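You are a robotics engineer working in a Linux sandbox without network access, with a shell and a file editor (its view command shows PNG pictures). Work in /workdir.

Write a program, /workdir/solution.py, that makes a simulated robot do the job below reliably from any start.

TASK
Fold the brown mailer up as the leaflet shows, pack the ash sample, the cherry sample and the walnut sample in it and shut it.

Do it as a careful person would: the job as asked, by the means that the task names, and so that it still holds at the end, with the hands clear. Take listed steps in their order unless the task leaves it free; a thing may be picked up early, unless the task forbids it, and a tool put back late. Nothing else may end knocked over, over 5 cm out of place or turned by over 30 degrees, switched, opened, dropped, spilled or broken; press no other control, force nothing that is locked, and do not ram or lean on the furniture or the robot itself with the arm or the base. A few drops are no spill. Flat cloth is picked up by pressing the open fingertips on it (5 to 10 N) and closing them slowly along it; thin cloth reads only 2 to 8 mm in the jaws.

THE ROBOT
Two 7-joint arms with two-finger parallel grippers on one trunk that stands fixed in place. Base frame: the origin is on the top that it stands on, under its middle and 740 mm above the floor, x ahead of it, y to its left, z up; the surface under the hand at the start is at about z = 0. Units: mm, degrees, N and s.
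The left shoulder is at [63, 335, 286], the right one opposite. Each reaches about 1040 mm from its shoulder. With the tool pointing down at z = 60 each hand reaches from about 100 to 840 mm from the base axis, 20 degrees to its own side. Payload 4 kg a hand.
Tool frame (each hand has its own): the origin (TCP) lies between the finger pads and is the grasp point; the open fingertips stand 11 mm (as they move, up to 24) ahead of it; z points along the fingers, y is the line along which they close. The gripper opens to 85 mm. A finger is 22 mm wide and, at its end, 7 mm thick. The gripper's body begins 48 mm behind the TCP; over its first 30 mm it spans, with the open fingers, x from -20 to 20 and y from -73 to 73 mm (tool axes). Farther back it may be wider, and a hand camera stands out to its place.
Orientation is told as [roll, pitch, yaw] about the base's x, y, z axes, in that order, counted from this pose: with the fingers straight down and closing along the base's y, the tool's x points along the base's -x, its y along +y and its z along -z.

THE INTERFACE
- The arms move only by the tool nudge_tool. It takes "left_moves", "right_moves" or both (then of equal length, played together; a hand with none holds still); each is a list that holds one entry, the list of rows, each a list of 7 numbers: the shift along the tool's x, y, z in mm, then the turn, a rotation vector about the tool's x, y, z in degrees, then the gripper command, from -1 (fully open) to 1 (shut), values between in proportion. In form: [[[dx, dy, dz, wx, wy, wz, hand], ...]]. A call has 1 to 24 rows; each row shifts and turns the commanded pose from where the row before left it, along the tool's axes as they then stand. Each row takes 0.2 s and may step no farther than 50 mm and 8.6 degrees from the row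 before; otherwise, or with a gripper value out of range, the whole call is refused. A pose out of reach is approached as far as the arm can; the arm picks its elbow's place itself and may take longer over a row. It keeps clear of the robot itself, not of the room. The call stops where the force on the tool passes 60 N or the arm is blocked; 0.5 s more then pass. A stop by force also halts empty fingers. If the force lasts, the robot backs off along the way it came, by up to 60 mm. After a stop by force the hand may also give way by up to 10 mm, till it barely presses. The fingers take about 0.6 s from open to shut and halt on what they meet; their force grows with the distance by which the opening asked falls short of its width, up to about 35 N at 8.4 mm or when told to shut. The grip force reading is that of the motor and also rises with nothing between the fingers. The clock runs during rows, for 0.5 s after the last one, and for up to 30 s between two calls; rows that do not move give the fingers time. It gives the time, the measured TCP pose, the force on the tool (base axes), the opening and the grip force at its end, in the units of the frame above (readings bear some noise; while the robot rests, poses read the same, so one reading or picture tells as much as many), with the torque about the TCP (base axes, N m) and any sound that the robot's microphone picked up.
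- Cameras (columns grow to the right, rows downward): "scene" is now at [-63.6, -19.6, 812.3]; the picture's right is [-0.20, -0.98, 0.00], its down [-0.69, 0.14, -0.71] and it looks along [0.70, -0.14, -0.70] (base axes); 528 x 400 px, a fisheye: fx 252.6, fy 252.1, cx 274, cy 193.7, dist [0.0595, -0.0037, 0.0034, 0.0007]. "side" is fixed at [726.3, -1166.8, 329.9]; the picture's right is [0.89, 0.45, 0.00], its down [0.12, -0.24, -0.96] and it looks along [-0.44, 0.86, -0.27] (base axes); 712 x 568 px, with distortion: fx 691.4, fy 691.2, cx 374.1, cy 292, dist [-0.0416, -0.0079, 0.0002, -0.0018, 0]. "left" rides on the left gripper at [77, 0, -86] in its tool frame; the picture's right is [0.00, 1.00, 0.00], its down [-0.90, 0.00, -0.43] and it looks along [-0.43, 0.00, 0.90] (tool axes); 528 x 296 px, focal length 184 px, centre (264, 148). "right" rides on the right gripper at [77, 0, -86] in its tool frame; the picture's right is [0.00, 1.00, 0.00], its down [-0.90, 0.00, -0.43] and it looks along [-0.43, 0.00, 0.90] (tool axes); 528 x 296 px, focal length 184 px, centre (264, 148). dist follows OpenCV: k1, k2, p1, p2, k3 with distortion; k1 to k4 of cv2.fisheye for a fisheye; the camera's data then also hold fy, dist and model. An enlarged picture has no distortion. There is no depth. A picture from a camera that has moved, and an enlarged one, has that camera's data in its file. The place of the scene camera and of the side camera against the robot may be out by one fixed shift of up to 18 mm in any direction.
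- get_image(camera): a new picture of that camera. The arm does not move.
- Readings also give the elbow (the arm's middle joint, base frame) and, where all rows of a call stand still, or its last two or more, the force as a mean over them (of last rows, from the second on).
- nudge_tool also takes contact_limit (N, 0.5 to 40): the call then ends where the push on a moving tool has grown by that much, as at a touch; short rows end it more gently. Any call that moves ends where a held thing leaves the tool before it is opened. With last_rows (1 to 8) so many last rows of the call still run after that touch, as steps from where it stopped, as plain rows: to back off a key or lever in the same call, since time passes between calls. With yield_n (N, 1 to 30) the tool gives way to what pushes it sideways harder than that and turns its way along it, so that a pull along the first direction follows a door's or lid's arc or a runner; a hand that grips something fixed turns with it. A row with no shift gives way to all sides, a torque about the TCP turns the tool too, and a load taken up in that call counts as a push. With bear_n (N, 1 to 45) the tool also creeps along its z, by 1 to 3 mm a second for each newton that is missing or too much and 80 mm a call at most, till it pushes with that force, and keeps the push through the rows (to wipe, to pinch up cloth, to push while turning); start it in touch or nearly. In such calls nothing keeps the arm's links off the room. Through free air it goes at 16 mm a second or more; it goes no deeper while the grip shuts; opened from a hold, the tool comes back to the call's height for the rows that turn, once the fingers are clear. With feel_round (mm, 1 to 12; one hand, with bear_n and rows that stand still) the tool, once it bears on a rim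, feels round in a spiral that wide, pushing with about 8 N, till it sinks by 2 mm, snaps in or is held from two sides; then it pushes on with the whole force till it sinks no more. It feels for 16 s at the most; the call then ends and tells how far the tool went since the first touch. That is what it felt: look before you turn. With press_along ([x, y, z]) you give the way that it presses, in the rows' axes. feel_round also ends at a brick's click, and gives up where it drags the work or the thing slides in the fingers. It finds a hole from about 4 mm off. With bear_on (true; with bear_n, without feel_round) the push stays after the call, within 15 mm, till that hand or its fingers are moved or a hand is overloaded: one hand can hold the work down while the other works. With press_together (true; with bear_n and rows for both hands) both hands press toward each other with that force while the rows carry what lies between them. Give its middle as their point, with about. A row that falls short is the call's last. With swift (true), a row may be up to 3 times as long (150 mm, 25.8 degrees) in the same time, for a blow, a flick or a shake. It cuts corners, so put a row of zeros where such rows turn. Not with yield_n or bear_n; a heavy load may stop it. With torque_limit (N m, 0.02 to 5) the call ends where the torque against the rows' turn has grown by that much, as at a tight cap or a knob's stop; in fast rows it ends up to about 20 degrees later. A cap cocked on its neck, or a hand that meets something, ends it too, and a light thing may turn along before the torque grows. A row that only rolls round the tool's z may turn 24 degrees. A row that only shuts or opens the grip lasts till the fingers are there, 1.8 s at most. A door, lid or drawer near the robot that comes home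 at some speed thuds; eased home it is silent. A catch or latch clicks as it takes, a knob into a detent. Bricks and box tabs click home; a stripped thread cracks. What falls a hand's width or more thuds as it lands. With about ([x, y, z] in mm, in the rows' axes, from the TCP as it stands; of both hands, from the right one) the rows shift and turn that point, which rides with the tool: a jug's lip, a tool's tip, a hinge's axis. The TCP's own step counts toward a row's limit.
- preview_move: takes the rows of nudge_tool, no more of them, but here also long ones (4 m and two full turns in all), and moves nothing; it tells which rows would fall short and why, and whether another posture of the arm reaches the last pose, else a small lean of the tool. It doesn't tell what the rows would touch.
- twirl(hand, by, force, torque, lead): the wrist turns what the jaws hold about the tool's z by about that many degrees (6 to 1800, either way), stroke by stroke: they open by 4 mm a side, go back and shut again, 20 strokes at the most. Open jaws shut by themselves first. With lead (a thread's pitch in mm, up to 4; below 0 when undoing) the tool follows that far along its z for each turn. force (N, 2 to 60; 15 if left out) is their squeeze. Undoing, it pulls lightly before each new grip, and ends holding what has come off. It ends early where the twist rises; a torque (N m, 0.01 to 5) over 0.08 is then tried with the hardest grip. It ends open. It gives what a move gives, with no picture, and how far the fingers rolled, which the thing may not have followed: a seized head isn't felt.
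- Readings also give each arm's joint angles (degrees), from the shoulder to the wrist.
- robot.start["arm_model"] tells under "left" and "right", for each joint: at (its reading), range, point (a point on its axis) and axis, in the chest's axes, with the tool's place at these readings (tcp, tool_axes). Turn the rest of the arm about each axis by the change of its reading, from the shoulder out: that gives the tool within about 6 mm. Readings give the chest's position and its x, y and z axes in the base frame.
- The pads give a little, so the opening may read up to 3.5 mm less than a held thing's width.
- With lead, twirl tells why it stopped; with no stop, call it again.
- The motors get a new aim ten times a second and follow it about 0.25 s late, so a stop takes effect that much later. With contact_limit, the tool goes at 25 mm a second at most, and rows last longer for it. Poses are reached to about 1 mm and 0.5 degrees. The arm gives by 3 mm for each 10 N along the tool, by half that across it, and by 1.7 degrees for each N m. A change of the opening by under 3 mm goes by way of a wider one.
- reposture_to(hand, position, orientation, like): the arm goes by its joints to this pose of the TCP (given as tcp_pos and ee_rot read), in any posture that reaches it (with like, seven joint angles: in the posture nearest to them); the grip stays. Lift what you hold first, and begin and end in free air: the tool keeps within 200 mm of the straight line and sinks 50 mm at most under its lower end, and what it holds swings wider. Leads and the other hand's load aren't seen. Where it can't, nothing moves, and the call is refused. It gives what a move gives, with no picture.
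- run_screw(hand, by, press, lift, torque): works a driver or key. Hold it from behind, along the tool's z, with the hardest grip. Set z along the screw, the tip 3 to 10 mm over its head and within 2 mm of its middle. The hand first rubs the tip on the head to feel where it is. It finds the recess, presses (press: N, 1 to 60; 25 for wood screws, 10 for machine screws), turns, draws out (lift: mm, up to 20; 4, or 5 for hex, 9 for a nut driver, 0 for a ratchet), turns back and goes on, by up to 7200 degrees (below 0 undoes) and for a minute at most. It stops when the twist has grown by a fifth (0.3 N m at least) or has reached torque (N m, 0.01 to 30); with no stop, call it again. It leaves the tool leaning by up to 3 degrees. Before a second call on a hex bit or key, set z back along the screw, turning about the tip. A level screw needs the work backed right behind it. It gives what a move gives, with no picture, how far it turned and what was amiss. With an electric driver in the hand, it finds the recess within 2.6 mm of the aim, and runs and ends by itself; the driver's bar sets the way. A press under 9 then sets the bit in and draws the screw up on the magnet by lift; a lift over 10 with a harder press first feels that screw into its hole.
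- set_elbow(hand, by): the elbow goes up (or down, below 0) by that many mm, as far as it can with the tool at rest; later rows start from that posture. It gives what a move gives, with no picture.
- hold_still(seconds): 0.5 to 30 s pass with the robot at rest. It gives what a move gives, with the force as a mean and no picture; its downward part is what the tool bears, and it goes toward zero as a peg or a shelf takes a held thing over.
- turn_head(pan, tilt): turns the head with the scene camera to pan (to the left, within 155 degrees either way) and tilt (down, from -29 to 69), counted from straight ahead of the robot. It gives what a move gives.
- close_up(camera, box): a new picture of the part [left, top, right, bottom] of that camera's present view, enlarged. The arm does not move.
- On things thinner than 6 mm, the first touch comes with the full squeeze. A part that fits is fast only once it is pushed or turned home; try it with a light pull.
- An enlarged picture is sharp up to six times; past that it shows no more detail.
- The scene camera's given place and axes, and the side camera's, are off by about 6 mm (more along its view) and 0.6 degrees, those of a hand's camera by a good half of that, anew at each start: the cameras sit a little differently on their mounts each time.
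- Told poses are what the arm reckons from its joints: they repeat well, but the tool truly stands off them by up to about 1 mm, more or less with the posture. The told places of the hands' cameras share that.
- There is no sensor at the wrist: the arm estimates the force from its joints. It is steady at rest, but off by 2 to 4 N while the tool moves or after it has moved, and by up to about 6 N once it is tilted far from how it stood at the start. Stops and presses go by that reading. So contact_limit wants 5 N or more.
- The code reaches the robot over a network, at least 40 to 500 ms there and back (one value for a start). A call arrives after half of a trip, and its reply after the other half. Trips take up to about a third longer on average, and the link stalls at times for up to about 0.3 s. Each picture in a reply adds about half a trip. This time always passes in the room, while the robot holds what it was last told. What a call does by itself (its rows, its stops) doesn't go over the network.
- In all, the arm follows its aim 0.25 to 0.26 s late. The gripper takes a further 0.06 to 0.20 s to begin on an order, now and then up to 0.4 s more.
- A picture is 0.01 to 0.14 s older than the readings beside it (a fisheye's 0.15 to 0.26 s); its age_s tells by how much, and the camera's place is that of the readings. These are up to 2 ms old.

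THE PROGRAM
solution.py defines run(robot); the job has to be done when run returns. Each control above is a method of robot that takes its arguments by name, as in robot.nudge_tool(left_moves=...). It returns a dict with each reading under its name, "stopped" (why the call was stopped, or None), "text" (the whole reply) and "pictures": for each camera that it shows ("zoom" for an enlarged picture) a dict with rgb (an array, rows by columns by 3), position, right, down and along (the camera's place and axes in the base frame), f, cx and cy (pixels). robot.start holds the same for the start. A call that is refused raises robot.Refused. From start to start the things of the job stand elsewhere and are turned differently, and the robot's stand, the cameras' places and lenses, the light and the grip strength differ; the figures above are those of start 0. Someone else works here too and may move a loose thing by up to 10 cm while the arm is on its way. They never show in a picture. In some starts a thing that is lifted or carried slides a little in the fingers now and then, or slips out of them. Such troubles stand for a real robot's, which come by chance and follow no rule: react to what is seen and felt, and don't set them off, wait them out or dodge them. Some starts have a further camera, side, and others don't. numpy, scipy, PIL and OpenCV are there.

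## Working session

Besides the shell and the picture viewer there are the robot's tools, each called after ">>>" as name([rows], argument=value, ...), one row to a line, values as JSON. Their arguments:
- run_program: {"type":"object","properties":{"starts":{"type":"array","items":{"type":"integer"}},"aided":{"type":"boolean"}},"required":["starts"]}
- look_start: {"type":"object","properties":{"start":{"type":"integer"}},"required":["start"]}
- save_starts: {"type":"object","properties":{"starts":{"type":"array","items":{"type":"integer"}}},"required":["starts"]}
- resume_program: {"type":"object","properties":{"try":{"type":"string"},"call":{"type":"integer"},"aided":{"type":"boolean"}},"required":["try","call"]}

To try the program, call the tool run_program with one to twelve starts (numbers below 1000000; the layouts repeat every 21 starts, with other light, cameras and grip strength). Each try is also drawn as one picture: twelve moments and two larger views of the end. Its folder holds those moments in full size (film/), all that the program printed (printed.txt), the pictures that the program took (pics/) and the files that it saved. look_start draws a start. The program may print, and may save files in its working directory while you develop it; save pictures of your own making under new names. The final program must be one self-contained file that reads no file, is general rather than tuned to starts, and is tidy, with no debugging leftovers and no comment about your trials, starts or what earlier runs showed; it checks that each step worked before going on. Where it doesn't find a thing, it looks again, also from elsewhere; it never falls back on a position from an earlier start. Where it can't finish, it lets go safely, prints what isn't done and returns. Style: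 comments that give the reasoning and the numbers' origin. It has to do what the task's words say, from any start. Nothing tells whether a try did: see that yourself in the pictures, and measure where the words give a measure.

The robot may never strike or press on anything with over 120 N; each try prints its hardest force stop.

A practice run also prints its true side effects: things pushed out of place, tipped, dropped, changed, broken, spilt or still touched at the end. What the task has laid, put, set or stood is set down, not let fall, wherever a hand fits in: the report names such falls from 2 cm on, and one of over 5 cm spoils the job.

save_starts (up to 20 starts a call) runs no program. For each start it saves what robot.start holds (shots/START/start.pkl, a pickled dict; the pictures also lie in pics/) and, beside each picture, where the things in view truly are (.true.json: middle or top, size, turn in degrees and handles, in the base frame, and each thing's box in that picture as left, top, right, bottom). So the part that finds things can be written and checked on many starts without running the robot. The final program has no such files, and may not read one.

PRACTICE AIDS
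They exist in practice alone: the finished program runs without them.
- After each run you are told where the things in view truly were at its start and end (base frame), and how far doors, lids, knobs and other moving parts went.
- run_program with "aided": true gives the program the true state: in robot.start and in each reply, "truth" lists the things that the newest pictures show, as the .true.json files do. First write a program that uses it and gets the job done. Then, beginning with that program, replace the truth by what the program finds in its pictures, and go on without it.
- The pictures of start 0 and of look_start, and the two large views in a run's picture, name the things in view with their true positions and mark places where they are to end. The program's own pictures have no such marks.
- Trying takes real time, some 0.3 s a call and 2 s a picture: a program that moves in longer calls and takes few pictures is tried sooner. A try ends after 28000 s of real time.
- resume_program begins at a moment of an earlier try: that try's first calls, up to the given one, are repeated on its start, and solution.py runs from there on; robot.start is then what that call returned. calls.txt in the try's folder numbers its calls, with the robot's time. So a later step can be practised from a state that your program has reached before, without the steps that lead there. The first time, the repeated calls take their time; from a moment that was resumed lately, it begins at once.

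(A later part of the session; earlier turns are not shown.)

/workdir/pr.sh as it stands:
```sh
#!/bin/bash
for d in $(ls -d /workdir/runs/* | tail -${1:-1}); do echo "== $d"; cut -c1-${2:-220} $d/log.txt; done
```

```bash
cd /workdir; ./pr.sh 44 230 | cut -c1-230; cat sh.py; ls runs/044_start17/ | head -50
```

```text
== /workdir/runs/004_start4
== /workdir/runs/005_start25
== /workdir/runs/005_start4
== /workdir/runs/005_start46
== /workdir/runs/006_start25
variant 0 /workdir/runs/006_start25 1798052965.9048746
post right [ -8.  20.   0. 103.   0.  57.   7.] [-7.7, 20.2, 1.1, 102.8, -0.3, 57.0, 7.7]
post left [ 62.  30.   0.  77. -23.  44.  42.] [60.1, 30.4, -3.3, 77.1, -20.2, 43.6, 39.5]
hold t22  l 49.5 19.9 28.0 F 11.4 6.9 28.8 w0 | r -39.7 -149.5 40.2 F -1.6 1.1 1.1 w0
edge t24  l 49.1 19.9 28.0 F 12.0 6.8 30.1 w0 | r -40.2 -140.7 24.9 F -0.8 -6.6 -0.1 w0
arc2 t25  l 49.0 19.9 28.0 F 12.0 6.7 29.9 w0 | r -40.2 -140.5 26.8 F -1.9 -6.3 -0.9 w0
    fron.=2 | box [315.0, -348.0, 2.0] 89.0 0
arc5 t28  l 48.8 20.0 28.1 F 11.9 6.6 29.9 w0 | r -40.7 -140.4 29.5 F -1.7 -5.4 -2.1 w0
    fron.=5 | box [315.0, -348.0, 2.0] 89.0 0
arc10 t30  l 48.7 20.0 28.1 F 11.4 6.5 29.6 w0 | r -40.4 -139.9 34.9 F -2.3 -4.4 -0.3 w0
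    fron.=9 | box [315.0, -348.0, 2.0] 89.0 0
arc25 t32  l 48.5 19.9 28.1 F 11.1 6.4 29.4 w0 | r -39.8 -130.2 51.9 F -1.2 0.1 -0.2 w0
     | box [315.0, -348.0, 2.0] 89.0 0
90 t36  l 48.3 19.8 28.1 F 10.8 6.6 29.1 w0 | r -39.8 -74.3 87.4 F -0.7 -0.3 1.0 w0
     | box [315.0, -348.0, 2.0] 89.0 0
     | box [315.0, -348.0, 2.0] 89.0 0
150 t43  l 48.0 19.6 28.2 F 9.8 6.4 28.8 w0 | r -39.2 -30.0 50.4 F -1.3 -0.7 0.2 w0
     | box [315.0, -349.0, 2.0] 89.0 0
     | box [315.0, -349.0, 2.0] 89.0 0
1798053060.3706028
== /workdir/runs/006_start4
variant 1 /workdir/runs/006_start4 1798052968.3465242
post right [ -8.  20.   0. 103.   0.  57.   7.] [-7.7, 20.1, 1.1, 103.0, -0.4, 56.9, 8.0]
post left [ 62.  30.   0.  77. -23.  44.  42.] [61.6, 30.2, -0.9, 77.3, -22.1, 43.9, 40.8]
hold t22  l 48.6 19.8 27.9 F 10.2 2.9 28.1 w0 | r -40.0 -149.6 39.8 F -0.7 -0.6 -0.8 w0
edge t24  l 47.7 20.0 27.9 F 8.4 3.3 28.9 w0 | r -41.4 -140.2 25.6 F -1.6 -11.3 -0.1 w0
arc2 t26  l 47.6 20.2 27.9 F 8.0 3.8 29.1 w0 | r -41.8 -139.7 27.5 F -4.0 -10.2 -0.8 w0
    fron.=3 | box [315.0, -350.0, 2.0] 88.0 0
arc5 t29  l 47.5 20.2 27.9 F 7.9 3.6 29.1 w0 | r -42.2 -139.8 30.6 F -3.2 -10.1 -1.1 w0
    fron.=5 | box [315.0, -350.0, 2.0] 88.0 0
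arc10 t31  l 47.5 20.2 27.9 F 8.0 3.8 29.1 w0 | r -42.0 -138.7 36.2 F -4.7 -10.8 -1.7 w0
    fron.=10 | box [315.0, -350.0, 2.0] 88.0 0
arc25 t34  l 47.4 20.3 27.9 F 7.9 3.6 29.0 w0 | r -41.9 -133.7 53.2 F -3.3 -11.4 -1.5 w0
    fron.=25 | box [315.0, -350.0, 2.0] 88.0 0
90 t38  l 47.3 20.2 27.9 F 7.9 4.2 29.3 w0 | r -39.7 -74.2 87.0 F -0.1 -0.4 -1.0 w0
    fron.=6 | box [315.0, -350.0, 2.0] 88.0 0
    fron.=6 | box [315.0, -350.0, 2.0] 88.0 0
150 t44 row 17 (right hand): the force on the tool passed l 46.8 21.6 28.4 F -0.3 -0.1 0.1 w0 | r -39.1 -50.6 90.4 F -0.5 -1.0 0.5 w0
    fron.=56 | box [311.0, -352.0, 2.0] 87.0 0
    fron.=45 | box [311.0, -352.0, 2.0] 87.0 0
1798053065.9554434
== /workdir/runs/007_start17
post right [ -2.  14.  -0. 112.   0.  54.  12.] [-2.4, 14.3, -0.7, 111.5, 0.5, 54.2, 11.2]
touch t12 row 1 (right hand): the force on the tool changed l -147.5 -305.3 254.9 F 0.6 -0.5 0.7 w85 | r -138.3 0.1 13.2 F -0.9 -0.3 1.2 w85
bear t13  l -147.5 -305.3 255.0 F 0.7 -0.4 0.6 w85 | r -138.3 0.1 12.9 F 0.5 -0.7 10.0 w86
dragged t17  l -147.5 -305.3 255.0 F 0.2 -0.1 0.3 w85 | r -174.2 41.5 12.3 F -1.2 -4.0 10.1 w87
     | box [316.0, -338.0, 2.0] 171.0 0
== /workdir/runs/008_start17
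post right [  0.  23.   0.  99.   0.  59. -40.] [0.6, 22.8, 0.7, 98.6, -0.3, 58.7, -39.7]
post left [-119.    3. -180.  116.   -8.   42.   17.] [-7.4, 18.7, -62.1, 92.6, 0.9, 62.7, 92.5]
pressed t15  l 111.8 -161.3 25.9 F 1.6 -9.9 21.8 w0 | r -212.7 -0.5 25.9 F 0.4 -0.8 9.0 w0
dragged t18  l 23.7 -110.3 47.8 F -0.0 1.1 -0.3 w0 | r -222.4 98.6 25.9 F -1.8 -2.4 8.7 w0
     | box [295.0, -387.0, 2.0] -176.0 0
REACH ["left hand out of reach, approached as far as the arm can: row 8 (row 8: the arm would meet the robot's body; short by 7.0 mm and 3.0 degrees)"]
REACH ["left hand out of reach, approached as far as the arm can: row 8 (row 8: the arm would meet the robot's body; short by 7.0 mm and 3.0 degrees)"]
REACH ['left hand out of reach, approached as far as the arm can: row 3 (row 3: the arm would meet the other arm; short by 8.0 mm and 3.0 degrees)']
REACH ["left hand out of reach, approached as far as the arm can: row 1 (row 1: the arm would meet the robot's body; short by 33.0 mm and 0.0 degrees)"]
hold t27  l 142.6 -125.6 27.0 F 1.9 -4.7 19.9 w0 | r -75.0 -101.0 75.5 F -0.1 -0.8 0.8 w0
table -0.4 t29 row 1 (right hand): the force on the tool changed r -45.0 -142.8 23.4 F -0.2 0.8 1.3 w0
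edge t32  r -45.4 -127.6 23.4 F -0.7 -3.2 2.9 w0
lifted t34  r -45.9 -112.9 62.0 F -0.0 -0.4 0.0 w0
     | box [289.0, -399.0, 2.0] -180.0 0
90 t39  l 142.4 -122.9 26.5 F 1.6 -6.4 29.8 w0 | r -45.5 -67.4 71.7 F -0.3 0.4 -0.4 w0
     | box [289.0, -399.0, 2.0] -180.0 0
     | box [289.0, -399.0, 2.0] -180.0 0
105 t43  l 142.4 -122.8 26.5 F 2.0 -6.6 30.0 w0 | r -44.9 -54.5 70.8 F -0.6 -0.7 0.9 w0
     | box [289.0, -399.0, 2.0] -180.0 0
     | box [289.0, -399.0, 2.0] -180.0 0
120 t47  l 142.3 -122.7 26.5 F 2.0 -6.0 29.2 w0 | r -44.9 -39.0 71.3 F -1.3 -0.3 0.1 w0
     | box [290.0, -399.0, 2.0] -180.0 0
     | box [290.0, -399.0, 2.0] -180.0 0
     | box [290.0, -399.0, 2.0] -180.0 0
== /workdir/runs/009_start17
r #2 t8 l -172.3 -301.1 329.7 F 0.1 0.8 -0.4 w0 q[39, 27, -14, 68, 6, 86, 128] | r -213.2 -0.4 200.4 F -0.8 1.3 0.2 w85 q[0, 23, 0, 99, 0, 58, -20]
l #3 t21 l -113.4 -250.1 299.7 F 0.2 1.2 0.3 w0 q[53, 16, 1, 92, -8, 52, -98] | r -213.2 -0.3 200.4 F -1.8 0.6 -0.1 w85 q[0, 23, 0, 99, 0, 58, -20]
pressed #6 t25 l 1.3 -102.8 27.7 F 0.0 0.1 5.1 w0 | r -212.9 -0.3 25.7 F 3.5 -1.0 9.0 w0
dragged #7 t30 l -154.3 -131.3 25.8 F -0.6 -0.1 0.1 w0 | r -223.2 99.4 26.0 F -2.2 -2.7 8.4 w0
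  > dragged  | box -13 83 2 yaw 35 tilt 0
Traceback (most recent call last):
  File "solution.py", line 316, in run
    try: main(Dev(robot))
         ~~~~^^^^^^^^^^^^
  File "solution.py", line 248, in main
    b.move({'left':[(B(90,0,60),RL)],'right':[(B(-60,-140,80),RR)]}); b.say('ready',q=True)
    ~~~~~~^^^^^^^^^^^^^^^^^^^^^^^^^^^^^^^^^^^^^^^^^^^^^^^^^^^^^^^^^^
  File "solution.py", line 182, in move
    raise Trouble("the %s hand stopped short: %s" % (" and ".join(ways), reply["stopped"] or "out of reach"))
<run_path>.Trouble: the left and right hand stopped short: out of reach

== /workdir/runs/010_start17
Traceback (most recent call last):
  File "solution.py", line 320, in run
    try: main(Dev(robot))
         ~~~~^^^^^^^^^^^^
  File "solution.py", line 239, in main
    B=b.truebox(); U,W=B.U,B.V
  File "solution.py", line 318, in truebox
    t=s.truth['brown mailer']; s.B=Frame(t['centre'],t['yaw']); return s.B
      ~~~~~~~^^^^^^^^^^^^^^^^
KeyError: 'brown mailer'

== /workdir/runs/011_start17
hold #7 t19 l 20.6 -101.3 28.0 F 2.1 -15.4 38.2 w0 | r -213.1 -0.4 200.7 F -1.6 0.3 0.0 w85
flat pressed #11 t24 r -205.2 0.1 26.2 F 0.8 -1.2 7.2 w0
   f0 [-0.77618952 -0.37085015  1.1       ]
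   slid #12 t26 r -221.7 0.1 26.0 F 4.2 0.9 6.8 w0
   2s   #13 t28 r -221.8 0.1 25.9 F 4.4 1.0 6.9 w0
   slid #14 t30 r -207.4 -0.3 26.1 F -2.9 0.1 3.6 w0
   2s   #15 t33 r -207.2 -0.2 26.1 F -3.1 -0.1 4.1 w0
xedge pressed #20 t38 r -211.4 -0.2 27.7 F -0.2 -0.3 5.4 w0
   f0 [-0.55020646 -0.81686771 -0.3       ]
   slid #21 t40 r -228.4 0.5 27.8 F 2.7 -0.3 6.3 w0
   2s   #22 t42 r -228.5 0.5 27.6 F 2.3 -0.1 5.8 w0
   slid #23 t44 r -214.1 -0.2 27.6 F -3.6 -1.2 4.7 w0
   2s   #24 t47 r -213.8 -0.2 27.5 F -3.8 -1.3 4.4 w0
yedge pressed #29 t52 r -205.6 6.7 25.9 F 0.3 0.0 5.1 w0
   f0 [-0.00570813 -0.60824947  0.2       ]
   slid #30 t54 r -221.4 6.5 25.7 F 4.3 -0.4 6.3 w0
   2s   #31 t57 r -221.6 6.4 25.7 F 4.3 -0.2 6.0 w0
   slid #32 t59 r -207.9 6.8 26.0 F -2.5 -0.1 5.1 w0
   2s   #33 t61 r -207.6 6.8 26.0 F -2.5 -0.2 4.9 w0
open pressed #38 t67 r -205.3 0.2 12.8 F 1.0 -0.2 7.9 w86
   f0 [0.26642082 0.35919347 0.8       ]
   slid #39 t68 r -222.3 0.3 12.9 F 2.8 1.1 7.7 w86
   2s   #40 t71 r -222.3 0.3 12.9 F 2.6 1.1 7.5 w86
   slid #41 t73 r -208.4 0.2 13.0 F -3.2 -0.2 5.2 w86
   2s   #42 t76 r -208.3 0.3 12.9 F -3.2 0.1 5.2 w86
  > end  | box -1 2 2 yaw 1 tilt 0
  > tip  | box -1 2 2 yaw 1 tilt 0
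  > tip  | box -1 2 2 yaw 1 tilt 0
  > tip  | box -1 2 2 yaw 1 tilt 0
== /workdir/runs/012_start17
r #2 t8 l -172.8 -300.9 330.0 F 0.3 0.7 -0.3 w0 q[39, 27, -14, 67, 6, 86, 128] | r -213.1 0.4 200.3 F -0.6 1.3 0.1 w85 q[0, 23, -1, 98, 0, 59, -20]
l #3 t21 l -113.1 -249.9 300.3 F 0.2 1.3 0.4 w0 q[53, 16, 0, 92, -7, 53, -99] | r -213.1 0.4 200.2 F -1.4 0.5 -0.1 w85 q[0, 23, -1, 98, 0, 59, -20]
pressed #6 t26 l 1.2 -102.3 27.5 F 0.6 -1.6 10.2 w0 | r -213.4 0.1 25.6 F 4.8 -0.1 17.7 w0
dragged #7 t30 l -152.2 -129.7 25.7 F 4.0 0.2 7.9 w0 | r -225.2 98.7 25.9 F -2.6 -3.0 14.3 w0
  > dragged  | box -7 64 2 yaw 28 tilt 0
Traceback (most recent call last):
  File "solution.py", line 316, in run
    try: main(Dev(robot))
         ~~~~^^^^^^^^^^^^
  File "solution.py", line 248, in main
    b.move({'left':[(B(90,0,60),RL)],'right':[(B(-60,-140,80),RR)]}); b.say('ready',q=True)
    ~~~~~~^^^^^^^^^^^^^^^^^^^^^^^^^^^^^^^^^^^^^^^^^^^^^^^^^^^^^^^^^^
  File "solution.py", line 182, in move
    raise Trouble("the %s hand stopped short: %s" % (" and ".join(ways), reply["stopped"] or "out of reach"))
<run_path>.Trouble: the left and right hand stopped short: out of reach

== /workdir/runs/013_start17
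== /workdir/runs/014_start17
pressed #6 t20 l 1.4 44.0 29.0 F -0.5 -2.4 10.7 w0
slid #7 t22 l 32.4 -58.9 29.1 F -2.0 5.4 9.1 w0
pin #8 t23 l 33.6 -62.4 29.2 F -0.5 3.5 3.7 w0
  > slid  | box -19 63 2 yaw 1 tilt 0
spun -41 #11 t30 l 20.9 -19.9 29.2 F -0.9 1.4 5.5 w0 | r 70.7 286.4 26.5 F -3.3 0.6 4.7 w0
  > spun  | box 6 4 2 yaw -8 tilt 0
spun -33 #15 t37 l 18.2 -21.4 29.2 F 0.4 0.8 6.0 w0 | r 37.2 294.7 26.3 F -4.2 0.4 6.1 w0
  > spun  | box 4 4 2 yaw -6 tilt 0
spun -27 #19 t46 l 15.5 -23.6 29.2 F -0.5 0.4 6.2 w0 | r -245.7 43.7 26.2 F 0.0 -4.2 6.9 w0
  > spun  | box -1 3 2 yaw -3 tilt 0
spun -24 #23 t52 l 17.8 -25.6 29.2 F -1.1 1.6 5.7 w0 | r -245.7 30.5 26.0 F -0.2 -3.6 6.3 w0
  > spun  | box -1 2 2 yaw -1 tilt 0
spun -23 #27 t58 l 19.5 -27.2 29.2 F -1.4 0.5 6.1 w0 | r -244.3 26.4 26.0 F 1.2 -4.1 6.7 w0
  > spun  | box -0 2 2 yaw -2 tilt 0
  > station  | box 18 47 2 yaw 19 tilt 0
Traceback (most recent call last):
  File "solution.py", line 359, in run
    try: main(Dev(robot))
         ~~~~^^^^^^^^^^^^
  File "solution.py", line 292, in main
    b.move({'left':[(B(90,0,70),RL)],'right':[(B(-200,-60,80),RR)]}); b.to('right',B(-60,-140,80)); b.say('ready',q=True)
    ~~~~~~^^^^^^^^^^^^^^^^^^^^^^^^^^^^^^^^^^^^^^^^^^^^^^^^^^^^^^^^^^
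  File "solution.py", line 190, in move
    raise Trouble("the %s hand stopped short: %s" % (" and ".join(ways), reply["stopped"] or "out of reach"))
<run_path>.Trouble: the left and right hand stopped short: out of reach

== /workdir/runs/015_start1
over 2 step 10 [0. 0.] 0.0 finger [30.1 -0.5 26.9] [-1.8  1.1 10. ]
  out [-10.   1.] 0.0 finger [ 3.1  0.6 26.8] [3.2 0.8 9.6]
  back [-2.  1.] 0.0 finger [27.3 -0.3 26.8] [-4.8 -0.8  3.4]
over 8 step 10 [-1.  1.] 0.0 finger [30.   0.1 26.6] [-1.  -0.4 22. ]
, line 254, in main
    b.by(h,-30*U,step=step); where('  out'); b.by(h,30*U,step=step); where('  back')
    ~~~~^^^^^^^^^^^^^^^^^^^
  File "solution.py", line 200, in by
    return self.to(hand, self.aim[hand][0] + shift, **options)
           ~~~~~~~^^^^^^^^^^^^^^^^^^^^^^^^^^^^^^^^^^^^^^^^^^^^
  File "solution.py", line 197, in to
    return self.move({hand: [(p, R, self.opening[hand] if opening is None else opening)]}, **options)
           ~~~~~~~~~^^^^^^^^^^^^^^^^^^^^^^^^^^^^^^^^^^^^^^^^^^^^^^^^^^^^^^^^^^^^^^^^^^^^^^^^^^^^^^^^^
  File "solution.py", line 190, in move
    raise Trouble("the %s hand stopped short: %s" % (" and ".join(ways), reply["stopped"] or "out of reach"))
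<run_path>.Trouble: the right hand stopped short: stopped in row 3 (right hand): the force on the tool passed its limit at 60 N (the readings are from after the stop); the commanded pose is now the measured one

== /workdir/runs/016_start17
(('front', -1), ('tuck', 1)) #7 t27 l -173.7 -83.0 95.5 F -0.8 1.1 -1.1 w0 q[54, 69, 1, 28, -1, 77, -23] | r 107.5 262.1 96.0 F -0.4 -0.2 -0.9 w0 q[-58, 19, 13, 136, -6, 37, 46]
  > stroke  | box 9 17 2 yaw 10 tilt 0
(('front', -1), ('tuck', 1)) #12 t33 l -174.0 -83.0 94.4 F -1.4 -0.2 -0.5 w0 q[54, 69, 1, 27, -1, 78, -23] | r 106.3 262.9 96.2 F -0.5 -0.4 0.1 w0 q[-58, 19, 13, 136, -6, 37, 47]
  > stroke  | box 4 4 2 yaw 5 tilt 0
Traceback (most recent call last):
  File "solution.py", line 475, in run
    try: main(Dev(robot))
         ~~~~^^^^^^^^^^^^
  File "solution.py", line 406, in main
    tostation(b); B=b.truebox(); U,W=B.U,B.V
    ~~~~~~~~~^^^
  File "solution.py", line 403, in tostation
    cage,poses=route.strokes(B)[0]
               ~~~~~~~~~~~~~~~~^^^
TypeError: 'NoneType' object is not subscriptable

== /workdir/runs/017_start17
(-257, 0, 1, 0) z -0.6 True [-245.2    0.5   -0.7] [-0.   0.9  0.7]
(-257, 32, 1, 0) z -0.5 True [-247.6   32.5   -0.7] [-0.2  0.8  1.4]
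(-225, 68, 0, -1) z -0.6 True [-225.    58.9   -0.5] [0.9 0.4 1.7]
(-190, 70, 0, -1) z -0.6 True [-191.    66.6   -0.5] [-0.7  0.9  2.8]
(-168, 95, 1, 0) z -0.6 True [-160.    94.4   -0.7] [-0.1 -0.2  2.5]
(-168, 120, 1, 0) z -0.6 True [-156.   120.    -0.5] [1.  0.6 1.6]
(-165, 137, 1, 0) z -0.7 True [-159.7  136.3   -0.6] [0.4 0.3 3.7]
(-165, 150, 1, 0) z -0.6 True [-137.   150.    -0.5] [ 0.5 -0.5  3. ]
(-165, 165, 1, 0) z -0.7 True [-164.4  165.3   -0.8] [0.3 1.5 2.6]
(-165, 190, 1, 0) z -0.8 True [-161.8  189.8   -0.6] [0.1 0.1 3. ]
(-165, 222, 1, 0) z -0.8 True [-164.8  221.9   -0.7] [0.3 0.1 2.1]
(-165, 238, 1, 0) z -0.6 True [-161.1  237.2   -0.7] [0.3 0.2 2. ]
(-165, 249, 1, 0) z -0.6 True [-162.4  249.2   -0.9] [0.3 1.1 2.4]
(-110, 260, 0, -1) z -0.6 True [-110.   257.3   -0.8] [-1.   0.4  3.4]
(-135, 250, 0, -1) z -0.7 True [-135.7  248.1   -0.8] [-0.9 -1.1  3.5]
(-100, 280, 1, 0) z -0.9 True [-97.5 279.5  -0.4] [1.  0.5 3.6]
(-100, 310, 1, 0) z -0.7 True [-98.4 310.1  -0.7] [0.4 1.  2.7]
(-40, 322, 0, -1) z -0.8 True [-40.7 319.8  -0.8] [-0.2 -1.2  4.2]
  > end  | box 2 5 2 yaw 0 tilt 0
== /workdir/runs/018_start17
(-190, 70, 0, -1) z -0.4 True [-1.895e+02  5.800e+01  1.000e-01] [0.2 0.9 0.1]
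(-168, 95, 1, 0) z -0.5 True [-159.3   94.7    0.2] [-0.6  0.5 -0.2]
(-168, 120, 1, 0) z -0.5 True [-155.   120.9    0.6] [-1.   1.3  0.9]
(-165, 137, 1, 0) z -0.5 True [-111.3  137.4    2. ] [0.3 1.4 3.6]
(-165, 150, 1, 0) z -0.6 True [-123.5  150.     2.2] [1.6 0.4 4.3]
(-165, 165, 1, 0) z -0.5 False [-122.7  164.9   -0.4] [-4.  -0.7  0.3]
(-165, 190, 1, 0) z -0.8 True [-150.7  189.3   -0.5] [ 0.8 -0.7  2.4]
(-165, 222, 1, 0) z -0.6 True [-138.2  221.4   -0.7] [ 0.3 -0.1  1.6]
(-165, 238, 1, 0) z -0.7 True [-147.2  237.1   -0.8] [ 0.5 -0.3  2.3]
< truncated lines 248-948 >
...0? lid=-40 tuc=26 | box -0 2 3 yaw 0 tilt 1
press32 g2 #13 t251 l -98.6 -56.7 98.5 F 0.5 -6.8 31.7 w0 | r -100.5 32.1 45.6 F -2.9 1.7 1.5 w11
  > press32 Ltop=67 Linn=111 Lout=90 Lfroear=90 Lbacear=90 fro=83 Rfroear=-22? bac=83 Rbacear=-30? lid=-40 tuc=26 | box -0 2 3 yaw 0 tilt 1
press38 g2 #15 t253 l -98.9 -56.7 98.2 F 1.6 -7.2 38.1 w0 | r -100.6 32.2 45.7 F -3.2 2.2 1.6 w11
  > press38 Ltop=70 Linn=109 Lout=90 Lfroear=90 Lbacear=90 fro=83 Rfroear=-22? bac=83 Rbacear=-30? lid=-40 tuc=26 | box -0 2 3 yaw 0 tilt 1
press38 g14 #18 t258 l -97.9 -56.4 98.1 F -1.8 -6.4 37.7 w0 | r -100.3 32.4 45.7 F -1.8 3.8 1.6 w11
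  > press38 Ltop=70 Linn=109 Lout=90 Lfroear=90 Lbacear=90 fro=83 Rfroear=-22? bac=83 Rbacear=-30? lid=-40 tuc=26 | box -0 2 2 yaw 0 tilt 0
press38 g20 #21 t262 l -97.6 -56.3 97.6 F -2.5 -6.3 37.7 w0 | r -100.7 32.4 45.6 F -2.4 4.4 1.2 w10
  > press38 Ltop=75 Linn=106 Lout=90 Lfroear=90 Lbacear=90 fro=83 Rfroear=-22? bac=83 Rbacear=-30? lid=-40 tuc=26 | box -0 2 2 yaw 0 tilt 0
   SOUND heard: click, click
press42 g0 #23 t265 l -97.0 -56.2 96.6 F -1.8 -6.0 37.0 w0 | r -100.3 32.1 46.1 F -0.4 1.1 0.3 w10
  > press42 Ltop=84 Linn=96 Lout=90 Lfroear=90 Lbacear=90 fro=84 Rfroear=-22? bac=84 Rbacear=-30? lid=-40 tuc=26 | box -0 2 2 yaw 0 tilt 0
  > box Ltop=85 Linn=95 Lout=90 Lfroear=90 Lbacear=90 fro=84 Rfroear=-22? bac=84 Rbacear=-30? lid=-44 tuc=26 | box 0 -4 3 yaw 0 tilt 1
  > box Ltop=85 Linn=95 Lout=90 Lfroear=90 Lbacear=90 fro=84 Rfroear=-22? bac=84 Rbacear=-30? lid=-44 tuc=26 | box 1 -0 4 yaw 0 tilt 1
  > let go Ltop=84 Linn=95 Lout=90 Lfroear=90 Lbacear=90 fro=84 Rfroear=-22? bac=84 Rbacear=-30? lid=-44 tuc=26 | box -1 0 2 yaw 0 tilt 0
EARS #39 t291 l 230.3 40.0 129.7 F -2.7 1.7 1.2 w0 q[71, 32, -3, 120, -38, -14, -152] | r -55.2 -2.0 25.7 F 2.7 5.3 30.1 w0 q[-9, 38, 8, 118, -11, 26, -36]
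  > behind Ltop=84 Linn=95 Lout=90 Lfroear=90 Lbacear=90 fro=84 Rfroear=-22? bac=84 Rbacear=34 lid=-44? tuc=26? | box -0 -1 2 yaw 0 tilt 0
short 0.8 #44 t302 l 76.5 24.2 37.0 F 0.1 -2.2 0.7 w0
  > ear Ltop=84 Linn=95 Lout=90 Lfroear=90 Lbacear=90 fro=84 Rfroear=-22 bac=84 Rbacear=153 lid=-44? tuc=26? | box -0 -1 2 yaw 0 tilt 0
  > free Ltop=84 Linn=95 Lout=90 Lfroear=90 Lbacear=90 fro=84 Rfroear=-22? bac=84 Rbacear=91 lid=-44? tuc=26? | box -0 -1 2 yaw 0 tilt 0
q #48 t315 l 222.2 18.3 63.5 F -1.7 0.7 0.5 w0 q[44, 47, -25, 124, -8, -31, -152] | r -55.7 -2.4 25.7 F 3.0 4.0 29.6 w0 q[-9, 38, 8, 118, -11, 25, -36]
  > behind Ltop=84 Linn=95 Lout=90 Lfroear=90 Lbacear=90 fro=84 Rfroear=34 bac=84 Rbacear=91? lid=-44? tuc=26? | box -0 -1 2 yaw 0 tilt 0
short -1.5 #54 t331 l 79.2 -29.4 36.9 F -0.1 3.4 1.5 w0
  > ear Ltop=84 Linn=96 Lout=90 Lfroear=90 Lbacear=90 fro=84 Rfroear=152 bac=84 Rbacear=91 lid=-44? tuc=26? | box -1 -2 2 yaw 1 tilt 0
  > free Ltop=84 Linn=96 Lout=90 Lfroear=90 Lbacear=90 fro=84 Rfroear=91 bac=84 Rbacear=91? lid=-44? tuc=26? | box -1 -2 2 yaw 1 tilt 0
SIDE #58 t344 l 222.4 -20.7 62.5 F -1.9 0.8 0.3 w0 q[70, 43, 2, 124, -19, -32, -120] | r -56.2 -2.9 25.9 F 2.3 2.9 29.8 w0 q[-9, 38, 8, 118, -11, 25, -36]
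edge give 7.6 shift -1.5 #62 t352 l 220.3 -0.5 22.7 F 13.1 -0.7 6.5 w53
lifted give 0.4 #63 t357 l 173.7 -0.4 84.0 F -0.2 0.3 0.9 w50
  > pried Ltop=84 Linn=96 Lout=90 Lfroear=90 Lbacear=90 fro=84 Rfroear=91? bac=84 Rbacear=91? lid=-44 tuc=26? Rinn=28 | box -4 -0 2 yaw 0 tilt 0
  > scooped Ltop=84 Linn=96 Lout=90 Lfroear=90 Lbacear=90 Rout=73 fro=84 Rfroear=91? bac=84 Rbacear=91 Rtop=13 lid=-44? tuc=26? Rinn=84 | box -4 -0 2 yaw 0 tilt 0
  > outside Ltop=84 Linn=96 Lout=90 Lfroear=90 Lbacear=90 Rout=37 fro=84 Rfroear=91? bac=84 Rbacear=91? lid=-44 tuc=26? Rinn=44 | box -4 -0 2 yaw 0 tilt 0
  > up Ltop=84 Linn=96 Lout=90 Lfroear=90 Lbacear=90 Rout=78 fro=84 Rfroear=90 bac=84? Rbacear=91 Rtop=7 lid=-44? tuc=26? Rinn=72 | box -4 -0 2 yaw 0 tilt 0
  > roll100 Ltop=84 Linn=96 Lout=90 Lfroear=90 Lbacear=90 Rout=90 fro=84 Rfroear=91 bac=84? Rbacear=91 Rtop=11 lid=-44? tuc=26? Rinn=86 | box -4 -0 2 yaw 0 tilt 0
roll #74 t375 l 97.6 -0.7 78.7 F 1.1 0.1 2.4 w46
  > roll145 Ltop=84 Linn=96 Lout=90 Lfroear=90 Lbacear=90 Rout=87 fro=84 Rfroear=89 bac=84? Rbacear=89 Rtop=6 lid=-44? tuc=26? Rinn=127 | box -4 -0 2 yaw 0 tilt 0
roll #77 t379 l 94.4 -0.5 72.1 F -4.1 -0.4 4.7 w31
LOCK #80 t384 l 94.9 -0.3 61.6 F -5.0 -0.4 5.5 w17 q[63, 67, -4, 37, 4, 75, -95] | r -57.3 -1.3 25.8 F -1.8 2.1 29.5 w0 q[-9, 38, 7, 118, -11, 25, -36]
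pinch g4 #84 t390 l 100.3 32.5 50.2 F 0.8 -0.8 2.5 w12 | r -50.6 1.7 107.9 F -0.6 -0.3 0.3 w0
  > pinch Ltop=84 Linn=96 Lout=90 Lfroear=90 Lbacear=90 Rout=90 fro=85? Rfroear=90 bac=84? Rbacear=90 Rtop=55 lid=-44? tuc=26? Rinn=122 | box 1 2 2 yaw 0 tilt 0
Traceback (most recent call last):
  File "solution.py", line 776, in run
    try: main(Dev(robot))
         ~~~~^^^^^^^^^^^^
  File "solution.py", line 709, in main
    side_wall(b,'left',B,1); b.say('LOCK',q=True); lock_side(b,'left',b.truebox(),1); b.say('q',q=True)
                                                   ~~~~~~~~~^^^^^^^^^^^^^^^^^^^^^^^^
  File "solution.py", line 668, in lock_side
    rig.move({other: [(p + 25 * UP - 20 * B.V - 130 * out, R), (p + 16 * UP - 20 * B.V, R), (p + 8 * UP, R)]})
    ~~~~~~~~^^^^^^^^^^^^^^^^^^^^^^^^^^^^^^^^^^^^^^^^^^^^^^^^^^^^^^^^^^^^^^^^^^^^^^^^^^^^^^^^^^^^^^^^^^^^^^^^^^
  File "solution.py", line 202, in move
    raise Trouble("the %s hand stopped short: %s" % (" and ".join(ways), reply["stopped"] or "out of reach"))
<run_path>.Trouble: the right hand stopped short: out of reach

== /workdir/runs/043_start17
  > box Rbacear=90 Rinn=121 Rout=90 Rtop=55 Ltop=84 Rfroear=90 Linn=96 Lout=90 Lfroear=90 Lbacear=90 | box -3 -0 2 yaw 1 tilt 0
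now #2 t390 l 99.2 30.7 50.2 F 0.8 -0.8 2.5 w12 q[74, 73, 4, 27, 11, 83, -104] | r -51.4 0.2 108.2 F -0.6 -0.3 0.3 w0 q[-6, 27, 11, 114, -8, 40, -38]
35 -90 -90 right hand would fall short: row 1, 2, 3, 4, 5 (row 1: the arm would meet the other arm; short by 23.0 mm and 27.0 degrees; no clear posture reaches the last pose from here; it does with the tool turned by [13.0, -5.0, 
25 -90 -90 every row is in reach
45 -90 -90 right hand would fall short: row 1, 2, 3, 4, 5 (row 1: the arm would meet the other arm; short by 30.0 mm and 36.0 degrees; no clear posture reaches the last pose from here; it does with the tool turned by [7.0, -13.0, 
40 -45 -45 every row is in reach
35 -20 -45 every row is in reach
50 -20 -45 every row is in reach
== /workdir/runs/044_start17
  > box Rinn=121 Rout=90 Rtop=55 Ltop=84 Rfroear=90 Linn=96 Lout=90 Lfroear=90 Lbacear=90 bac=85 | box -3 -0 2 yaw 1 tilt 0
pinch g4 #2 t390 l 99.2 30.7 50.2 F 0.8 -0.8 2.5 w12 | r -51.4 0.2 108.2 F -0.6 -0.3 0.3 w0
  > pinch Rinn=121 Rout=90 Rtop=55 Ltop=84 Rfroear=90 Linn=96 Lout=90 Lfroear=90 Lbacear=90 bac=85 | box 0 0 2 yaw 0 tilt 0
   SOUND heard: click, click
press20 g1 #6 t399 l 99.0 30.7 49.2 F 0.4 0.7 -0.9 w10 | r 93.8 -59.3 96.1 F -0.8 -0.4 20.3 w0
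  > press20 Rinn=100 Rout=90 Rtop=81 Ltop=84 Rfroear=90 Linn=96 Lout=90? Lfroear=90? Lbacear=90 bac=85 fro=85 lid=-43 | box -0 -1 2 yaw 0 tilt 0
  > box Rinn=100 Rout=90 Rtop=80 Ltop=84 Rfroear=90 Linn=96? Lout=90? Lfroear=90? Lbacear=90? bac=85 fro=85 lid=-43 tuc=26 | box -1 -0 2 yaw 0 tilt 0
wall #15 t411 l 99.0 -35.0 65.8 F -0.2 -1.8 1.0 w10
  > box Rinn=101 Rout=90 Rtop=80 Ltop=84 Rfroear=90 Linn=96 Lout=90? Lfroear=90? Lbacear=90? bac=85 fro=85 lid=-43 tuc=26? | box -1 0 2 yaw 0 tilt 0
WING1 #16 t411 l 99.8 -35.5 65.8 F -0.2 -1.8 1.0 w10 q[51, 70, -12, 34, -6, 78, -83] | r -257.4 20.1 170.2 F -0.5 -0.9 -0.8 w0 q[-31, 49, 11, 59, -14, 87, -19]
under #17 t415 l 99.8 -35.6 65.8 F -0.1 -0.5 1.9 w10 | r -108.8 151.6 89.6 F -1.8 0.3 0.9 w61
  > under Rinn=101 Rout=90 Rtop=80 Ltop=84 Rfroear=90 Linn=96? Lout=90? Lfroear=90? Lbacear=90 bac=85 fro=85 lid=-43 tuc=26 | box 0 0 2 yaw 0 tilt 0
up #19 t418 l 99.4 -37.1 66.3 F 0.6 -4.4 1.0 w10 | r -105.8 62.5 148.7 F -2.4 1.8 -1.2 w60
  > up Rinn=101 Rout=90 Rtop=79 Ltop=84 Rfroear=90 Linn=96 Lout=90? Lfroear=90? Lbacear=90 bac=85? fro=85 lid=2 Llidwin=61 tuc=26? | box -2 -3 6 yaw 1 tilt 2
half #21 t420 l 100.2 -35.9 65.9 F 0.4 -2.9 2.4 w10 | r -88.7 56.9 149.2 F -2.9 1.2 -1.2 w51
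  > half Rinn=101 Rout=90 Rtop=79 Ltop=84 Rfroear=90 Linn=96 Lout=90? Lfroear=90? Lbacear=90 bac=85? fro=85 lid=2 Llidwin=103 tuc=26 | box 0 0 4 yaw 0 tilt 1
rolled #23 t423 l 100.3 -35.9 65.9 F 1.5 -3.2 1.0 w10 | r -76.1 58.6 151.7 F -2.3 -0.6 0.8 w24
  > rolled Rinn=101 Rout=90 Rtop=79 Ltop=84 Rfroear=90 Linn=96? Lout=90? Lfroear=90? Lbacear=90 bac=85? fro=85 lid=3 Llidwin=151 tuc=26 | box 0 0 4 yaw 0 tilt 1
free #27 t438 l 99.9 -35.9 65.9 F -0.6 -1.5 1.2 w10 | r -195.6 119.2 139.3 F -1.1 -0.3 0.1 w59
  > free Rinn=101 Rout=90 Rtop=79 Ltop=84 Rfroear=90 Linn=96? Lout=90? Lfroear=90? Lbacear=90 bac=85 fro=85 lid=-10 Llidwin=90 tuc=26? | box 0 0 2 yaw 0 tilt 1
q #28 t438 l 99.9 -35.9 65.9 F -0.6 -1.5 1.2 w10 q[51, 70, -12, 35, -6, 78, -83] | r -195.6 119.2 139.3 F -1.1 -0.3 0.1 w59 q[-53, 49, 11, 79, -35, 88, -30]
  > box Rinn=101 Rout=90 Rtop=79 Ltop=84 Rfroear=90 Linn=96? Lout=90? Lfroear=90? Lbacear=90 bac=85 fro=85 lid=-10 Llidwin=90 tuc=26? | box -5 0 2 yaw 1 tilt 1
wall #35 t451 r -100.4 -34.5 67.4 F -0.3 -0.7 0.1 w10
  > box Rinn=101? Rout=90? Rtop=78 Ltop=84 Rfroear=90? Linn=97 Lout=90 Lfroear=90 Lbacear=90 bac=85 fro=85 lid=-10 Llidwin=90 tuc=26? | box -0 -1 2 yaw 0 tilt 0
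  > box Rinn=101? Rout=90? Rtop=78? Ltop=83 Rfroear=90? Linn=97 Lout=90 Lfroear=90 Lbacear=90 bac=85 fro=85 lid=-10 Llidwin=90 tuc=26 | box 1 0 2 yaw 1 tilt 0
WING2 #39 t462 l 199.3 189.5 229.7 F -0.9 -2.7 0.9 w34 q[53, 29, 18, 100, -68, 40, -84] | r -100.9 -33.3 67.8 F 1.3 -1.4 0.2 w10 q[-36, 35, 9, 113, -11, 49, -2]
under #40 t464 l 109.3 131.9 132.3 F 0.6 -2.1 0.3 w61 | r -100.9 -33.2 67.7 F 1.4 -1.3 0.8 w10
  > under Rinn=101? Rout=90? Rtop=78? Ltop=83 Rfroear=90? Linn=97 Lout=90 Lfroear=90 Lbacear=90 bac=85? fro=85 lid=-10 Llidwin=90 tuc=26 Rbacear=90 | box -1 1 2 yaw 0 tilt 0
up #42 t467 l 104.7 62.9 148.0 F 1.2 -0.3 0.6 w59 | r -101.0 -33.2 68.0 F 0.2 -2.6 0.4 w10
  > up Rinn=101? Rout=90? Rtop=78 Ltop=83 Rfroear=90? Linn=97 Lout=90 Lfroear=90 Lbacear=90 Rlidwin=5 bac=85? fro=85 lid=27 Llidwin=90 tuc=26? Rbacear=90 | box -0 -2 2 yaw -2 tilt 0
half #44 t469 l 87.4 56.9 149.8 F 2.4 0.8 1.6 w51 | r -102.6 -33.8 68.0 F -2.2 -4.1 -0.4 w10
  > half Rinn=101? Rout=90? Rtop=77 Ltop=83 Rfroear=90? Linn=97 Lout=90 Lfroear=90 Lbacear=90 bac=85? fro=85 lid=27 Llidwin=90 tuc=22 Rbacear=90? | box -2 -5 2 yaw -3 tilt 0
rolled #46 t473 l 74.7 58.4 150.8 F -1.0 0.2 2.6 w23 | r -100.7 -32.3 68.5 F 0.3 -3.4 -1.0 w10
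  > rolled Rinn=101? Rout=90? Rtop=77 Ltop=83 Rfroear=90? Linn=98 Lout=90 Lfroear=90 Lbacear=90 bac=85? fro=85 lid=26 Llidwin=90 tuc=26 Rbacear=90? | box -0 -2 2 yaw -2 tilt 0
free #50 t489 l 194.8 118.8 138.1 F -1.0 -2.3 1.1 w59 | r -101.1 -32.8 68.8 F 0.4 -1.5 0.8 w10
  > free Rinn=101? Rout=90? Rtop=77 Ltop=83 Rfroear=90? Linn=98 Lout=90 Lfroear=90 Lbacear=90 bac=90 fro=85 lid=5 Llidwin=90 tuc=26? Rbacear=90? | box -1 -0 2 yaw -1 tilt 0
q #51 t489 l 194.8 118.8 138.1 F -1.0 -2.3 1.1 w59 q[52, 42, 12, 96, -81, 34, -72] | r -101.1 -32.8 68.8 F 0.4 -1.5 0.8 w10 q[-33, 39, 6, 104, -5, 55, 1]
  > box Rinn=101? Rout=90? Rtop=77 Ltop=83 Rfroear=90? Linn=98 Lout=90 Lfroear=90 Lbacear=90 bac=90 fro=85 lid=5 Llidwin=90 tuc=26? Rbacear=90? | box -1 -0 2 yaw -1 tilt 0
  > box Rinn=101? Rout=90? Rtop=77 Ltop=83 Rfroear=90? Linn=98 Lout=90 Lfroear=90 Lbacear=90 bac=90 fro=85 lid=5 Llidwin=90 tuc=26? Rbacear=90? | box 0 1 3 yaw 0 tilt 1
  > box Rinn=101? Rout=90? Rtop=77 Ltop=82 Rfroear=90? Linn=98 Lout=90 Lfroear=90 Lbacear=90 bac=90? fro=85 lid=5 Llidwin=90 tuc=26 Rbacear=90? | box 0 -0 2 yaw 0 tilt 0
PACK #59 t498 l 197.1 28.4 198.0 F -2.0 -1.1 -0.2 w59 q[54, 36, 16, 93, -70, 38, -85] | r -99.7 -58.0 150.1 F 0.8 -1.4 0.1 w34 q[-20, 45, -1, 71, 6, 80, 16]
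gripped #62 t506 r -312.9 7.0 27.2 F -0.8 -1.3 1.3 w48
down #65 t513 r 28.9 3.6 50.4 F 5.9 7.6 45.1 w48
  > packed Rinn=102? Rout=90? Rtop=77 Ltop=90 Rfroear=90? Linn=89 Lout=90 Lfroear=90 Lbacear=90 bac=90? fro=85 Llidwin=73 tuc=26 Rbacear=90? | box 93 15 2 yaw -14 tilt 0
gripped #74 t528 r -241.3 -58.0 26.9 F -0.3 -1.4 1.7 w48
down #77 t534 r -29.3 2.0 42.5 F -0.5 1.7 27.3 w51
  > packed Rinn=102 Rout=90 Rtop=77 Ltop=88 Rfroear=90? Linn=92 Lout=90 Lfroear=90 Lbacear=90 bac=90? fro=85? lid=16? Llidwin=93 tuc=26? Rbacear=90 | box 88 16 88 yaw -9 tilt 12
   SOUND heard: thud
gripped #85 t548 r -108.6 -203.2 30.5 F 0.1 -1.3 2.5 w48
down #88 t554 r 1.1 4.0 47.6 F 4.0 5.2 34.3 w48
  > packed Rinn=102? Rout=90? Rtop=77? Ltop=90 Rfroear=90? Linn=89 Lout=90 Lfroear=90 Lbacear=90 bac=90 fro=85 lid=-8 Llidwin=87 tuc=26 Rbacear=90? | box 47 -14 2 yaw -20 tilt 0
ash [-42.4  11.2  11. ] 94.0
cherry [ -68.  -140.7    8. ] 148.0
walnut [-50.3   0.8  27. ] 110.0
  > box Rinn=102? Rout=90? Rtop=77? Ltop=90 Rfroear=90? Linn=89 Lout=90 Lfroear=90 Lbacear=90 bac=90 fro=85 lid=-8 Llidwin=87 tuc=26 Rbacear=90? | box 47 -14 2 yaw -20 tilt 0
Traceback (most recent call last):
  File "solution.py", line 970, in run
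    try: main(Dev(robot))
         ~~~~^^^^^^^^^^^^
  File "solution.py", line 901, in main
    for p in PHASES: p(b)
                     ~^^^
  File "solution.py", line 892, in p4
    b.posture('left',B(200,-18,180),tool(-B.V,B.U,35),10); anchor(b,'left',B,1); B=b.truebox(B); b.say('TUCK')
    ~~~~~~~~~^^^^^^^^^^^^^^^^^^^^^^^^^^^^^^^^^^^^^^^^^^^^
  File "solution.py", line 228, in posture
    raise Trouble("the %s arm did not reach its posture" % hand)
<run_path>.Trouble: the left arm did not reach its posture

import sys,glob,os; sys.path.insert(0,'/workdir/dev')
from util import *
# usage: sh.py [-N | run] [cols] [scale] [first] [last]
a=sys.argv[1:]
al=sorted(glob.glob('/workdir/runs/*'))
ds=al[-1:] if not a or a[0]=='-' else al[int(a[0]):] if a[0][0]=='-' else [glob.glob(f'/workdir/runs/{x}*')[0] for x in a[0].split(',')]
fs=[]
for d in ds:
    f=sorted(glob.glob(d+'/s[0-9][0-9]*_*.png'))
    if len(a)>3: f=f[int(a[3]):int(a[4]) if len(a)>4 else None]
    fs+=f
print(ds,len(fs))
sheet([np.array(Image.open(f).convert('RGB')) for f in fs],int(a[1]) if len(a)>1 else 3,'/workdir/pics/sheet.png',float(a[2]) if len(a)>2 else .7)
calls.txt
film
film.png
log.txt
pics
printed.txt
s01_box.pkl
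s01_box.png
s02_pinch.pkl
s02_pinch.png
s03_press20.pkl
s03_press20.png
s04_box.pkl
s04_box.png
s05_box.pkl
s05_box.png
s06_under.pkl
s06_under.png
s07_up.pkl
s07_up.png
s08_half.pkl
s08_half.png
s09_rolled.pkl
s09_rolled.png
s10_free.pkl
s10_free.png
s11_box.pkl
s11_box.png
s12_box.pkl
s12_box.png
s13_box.pkl
s13_box.png
s14_under.pkl
s14_under.png
s15_up.pkl
s15_up.png
s16_half.pkl
s16_half.png
s17_rolled.pkl
s17_rolled.png
s18_free.pkl
s18_free.png
s19_box.pkl
s19_box.png
s20_box.pkl
s20_box.png
s21_box.pkl
s21_box.png
s22_packed.pkl
s22_packed.pngcut: /workdir/runs/004_start4/log.txt: No such file or directory
cut: /workdir/runs/005_start25/log.txt: No such file or directory
cut: /workdir/runs/005_start4/log.txt: No such file or directory
cut: /workdir/runs/005_start46/log.txt: No such file or directory
cut: /workdir/runs/013_start17/log.txt: No such file or directory
```

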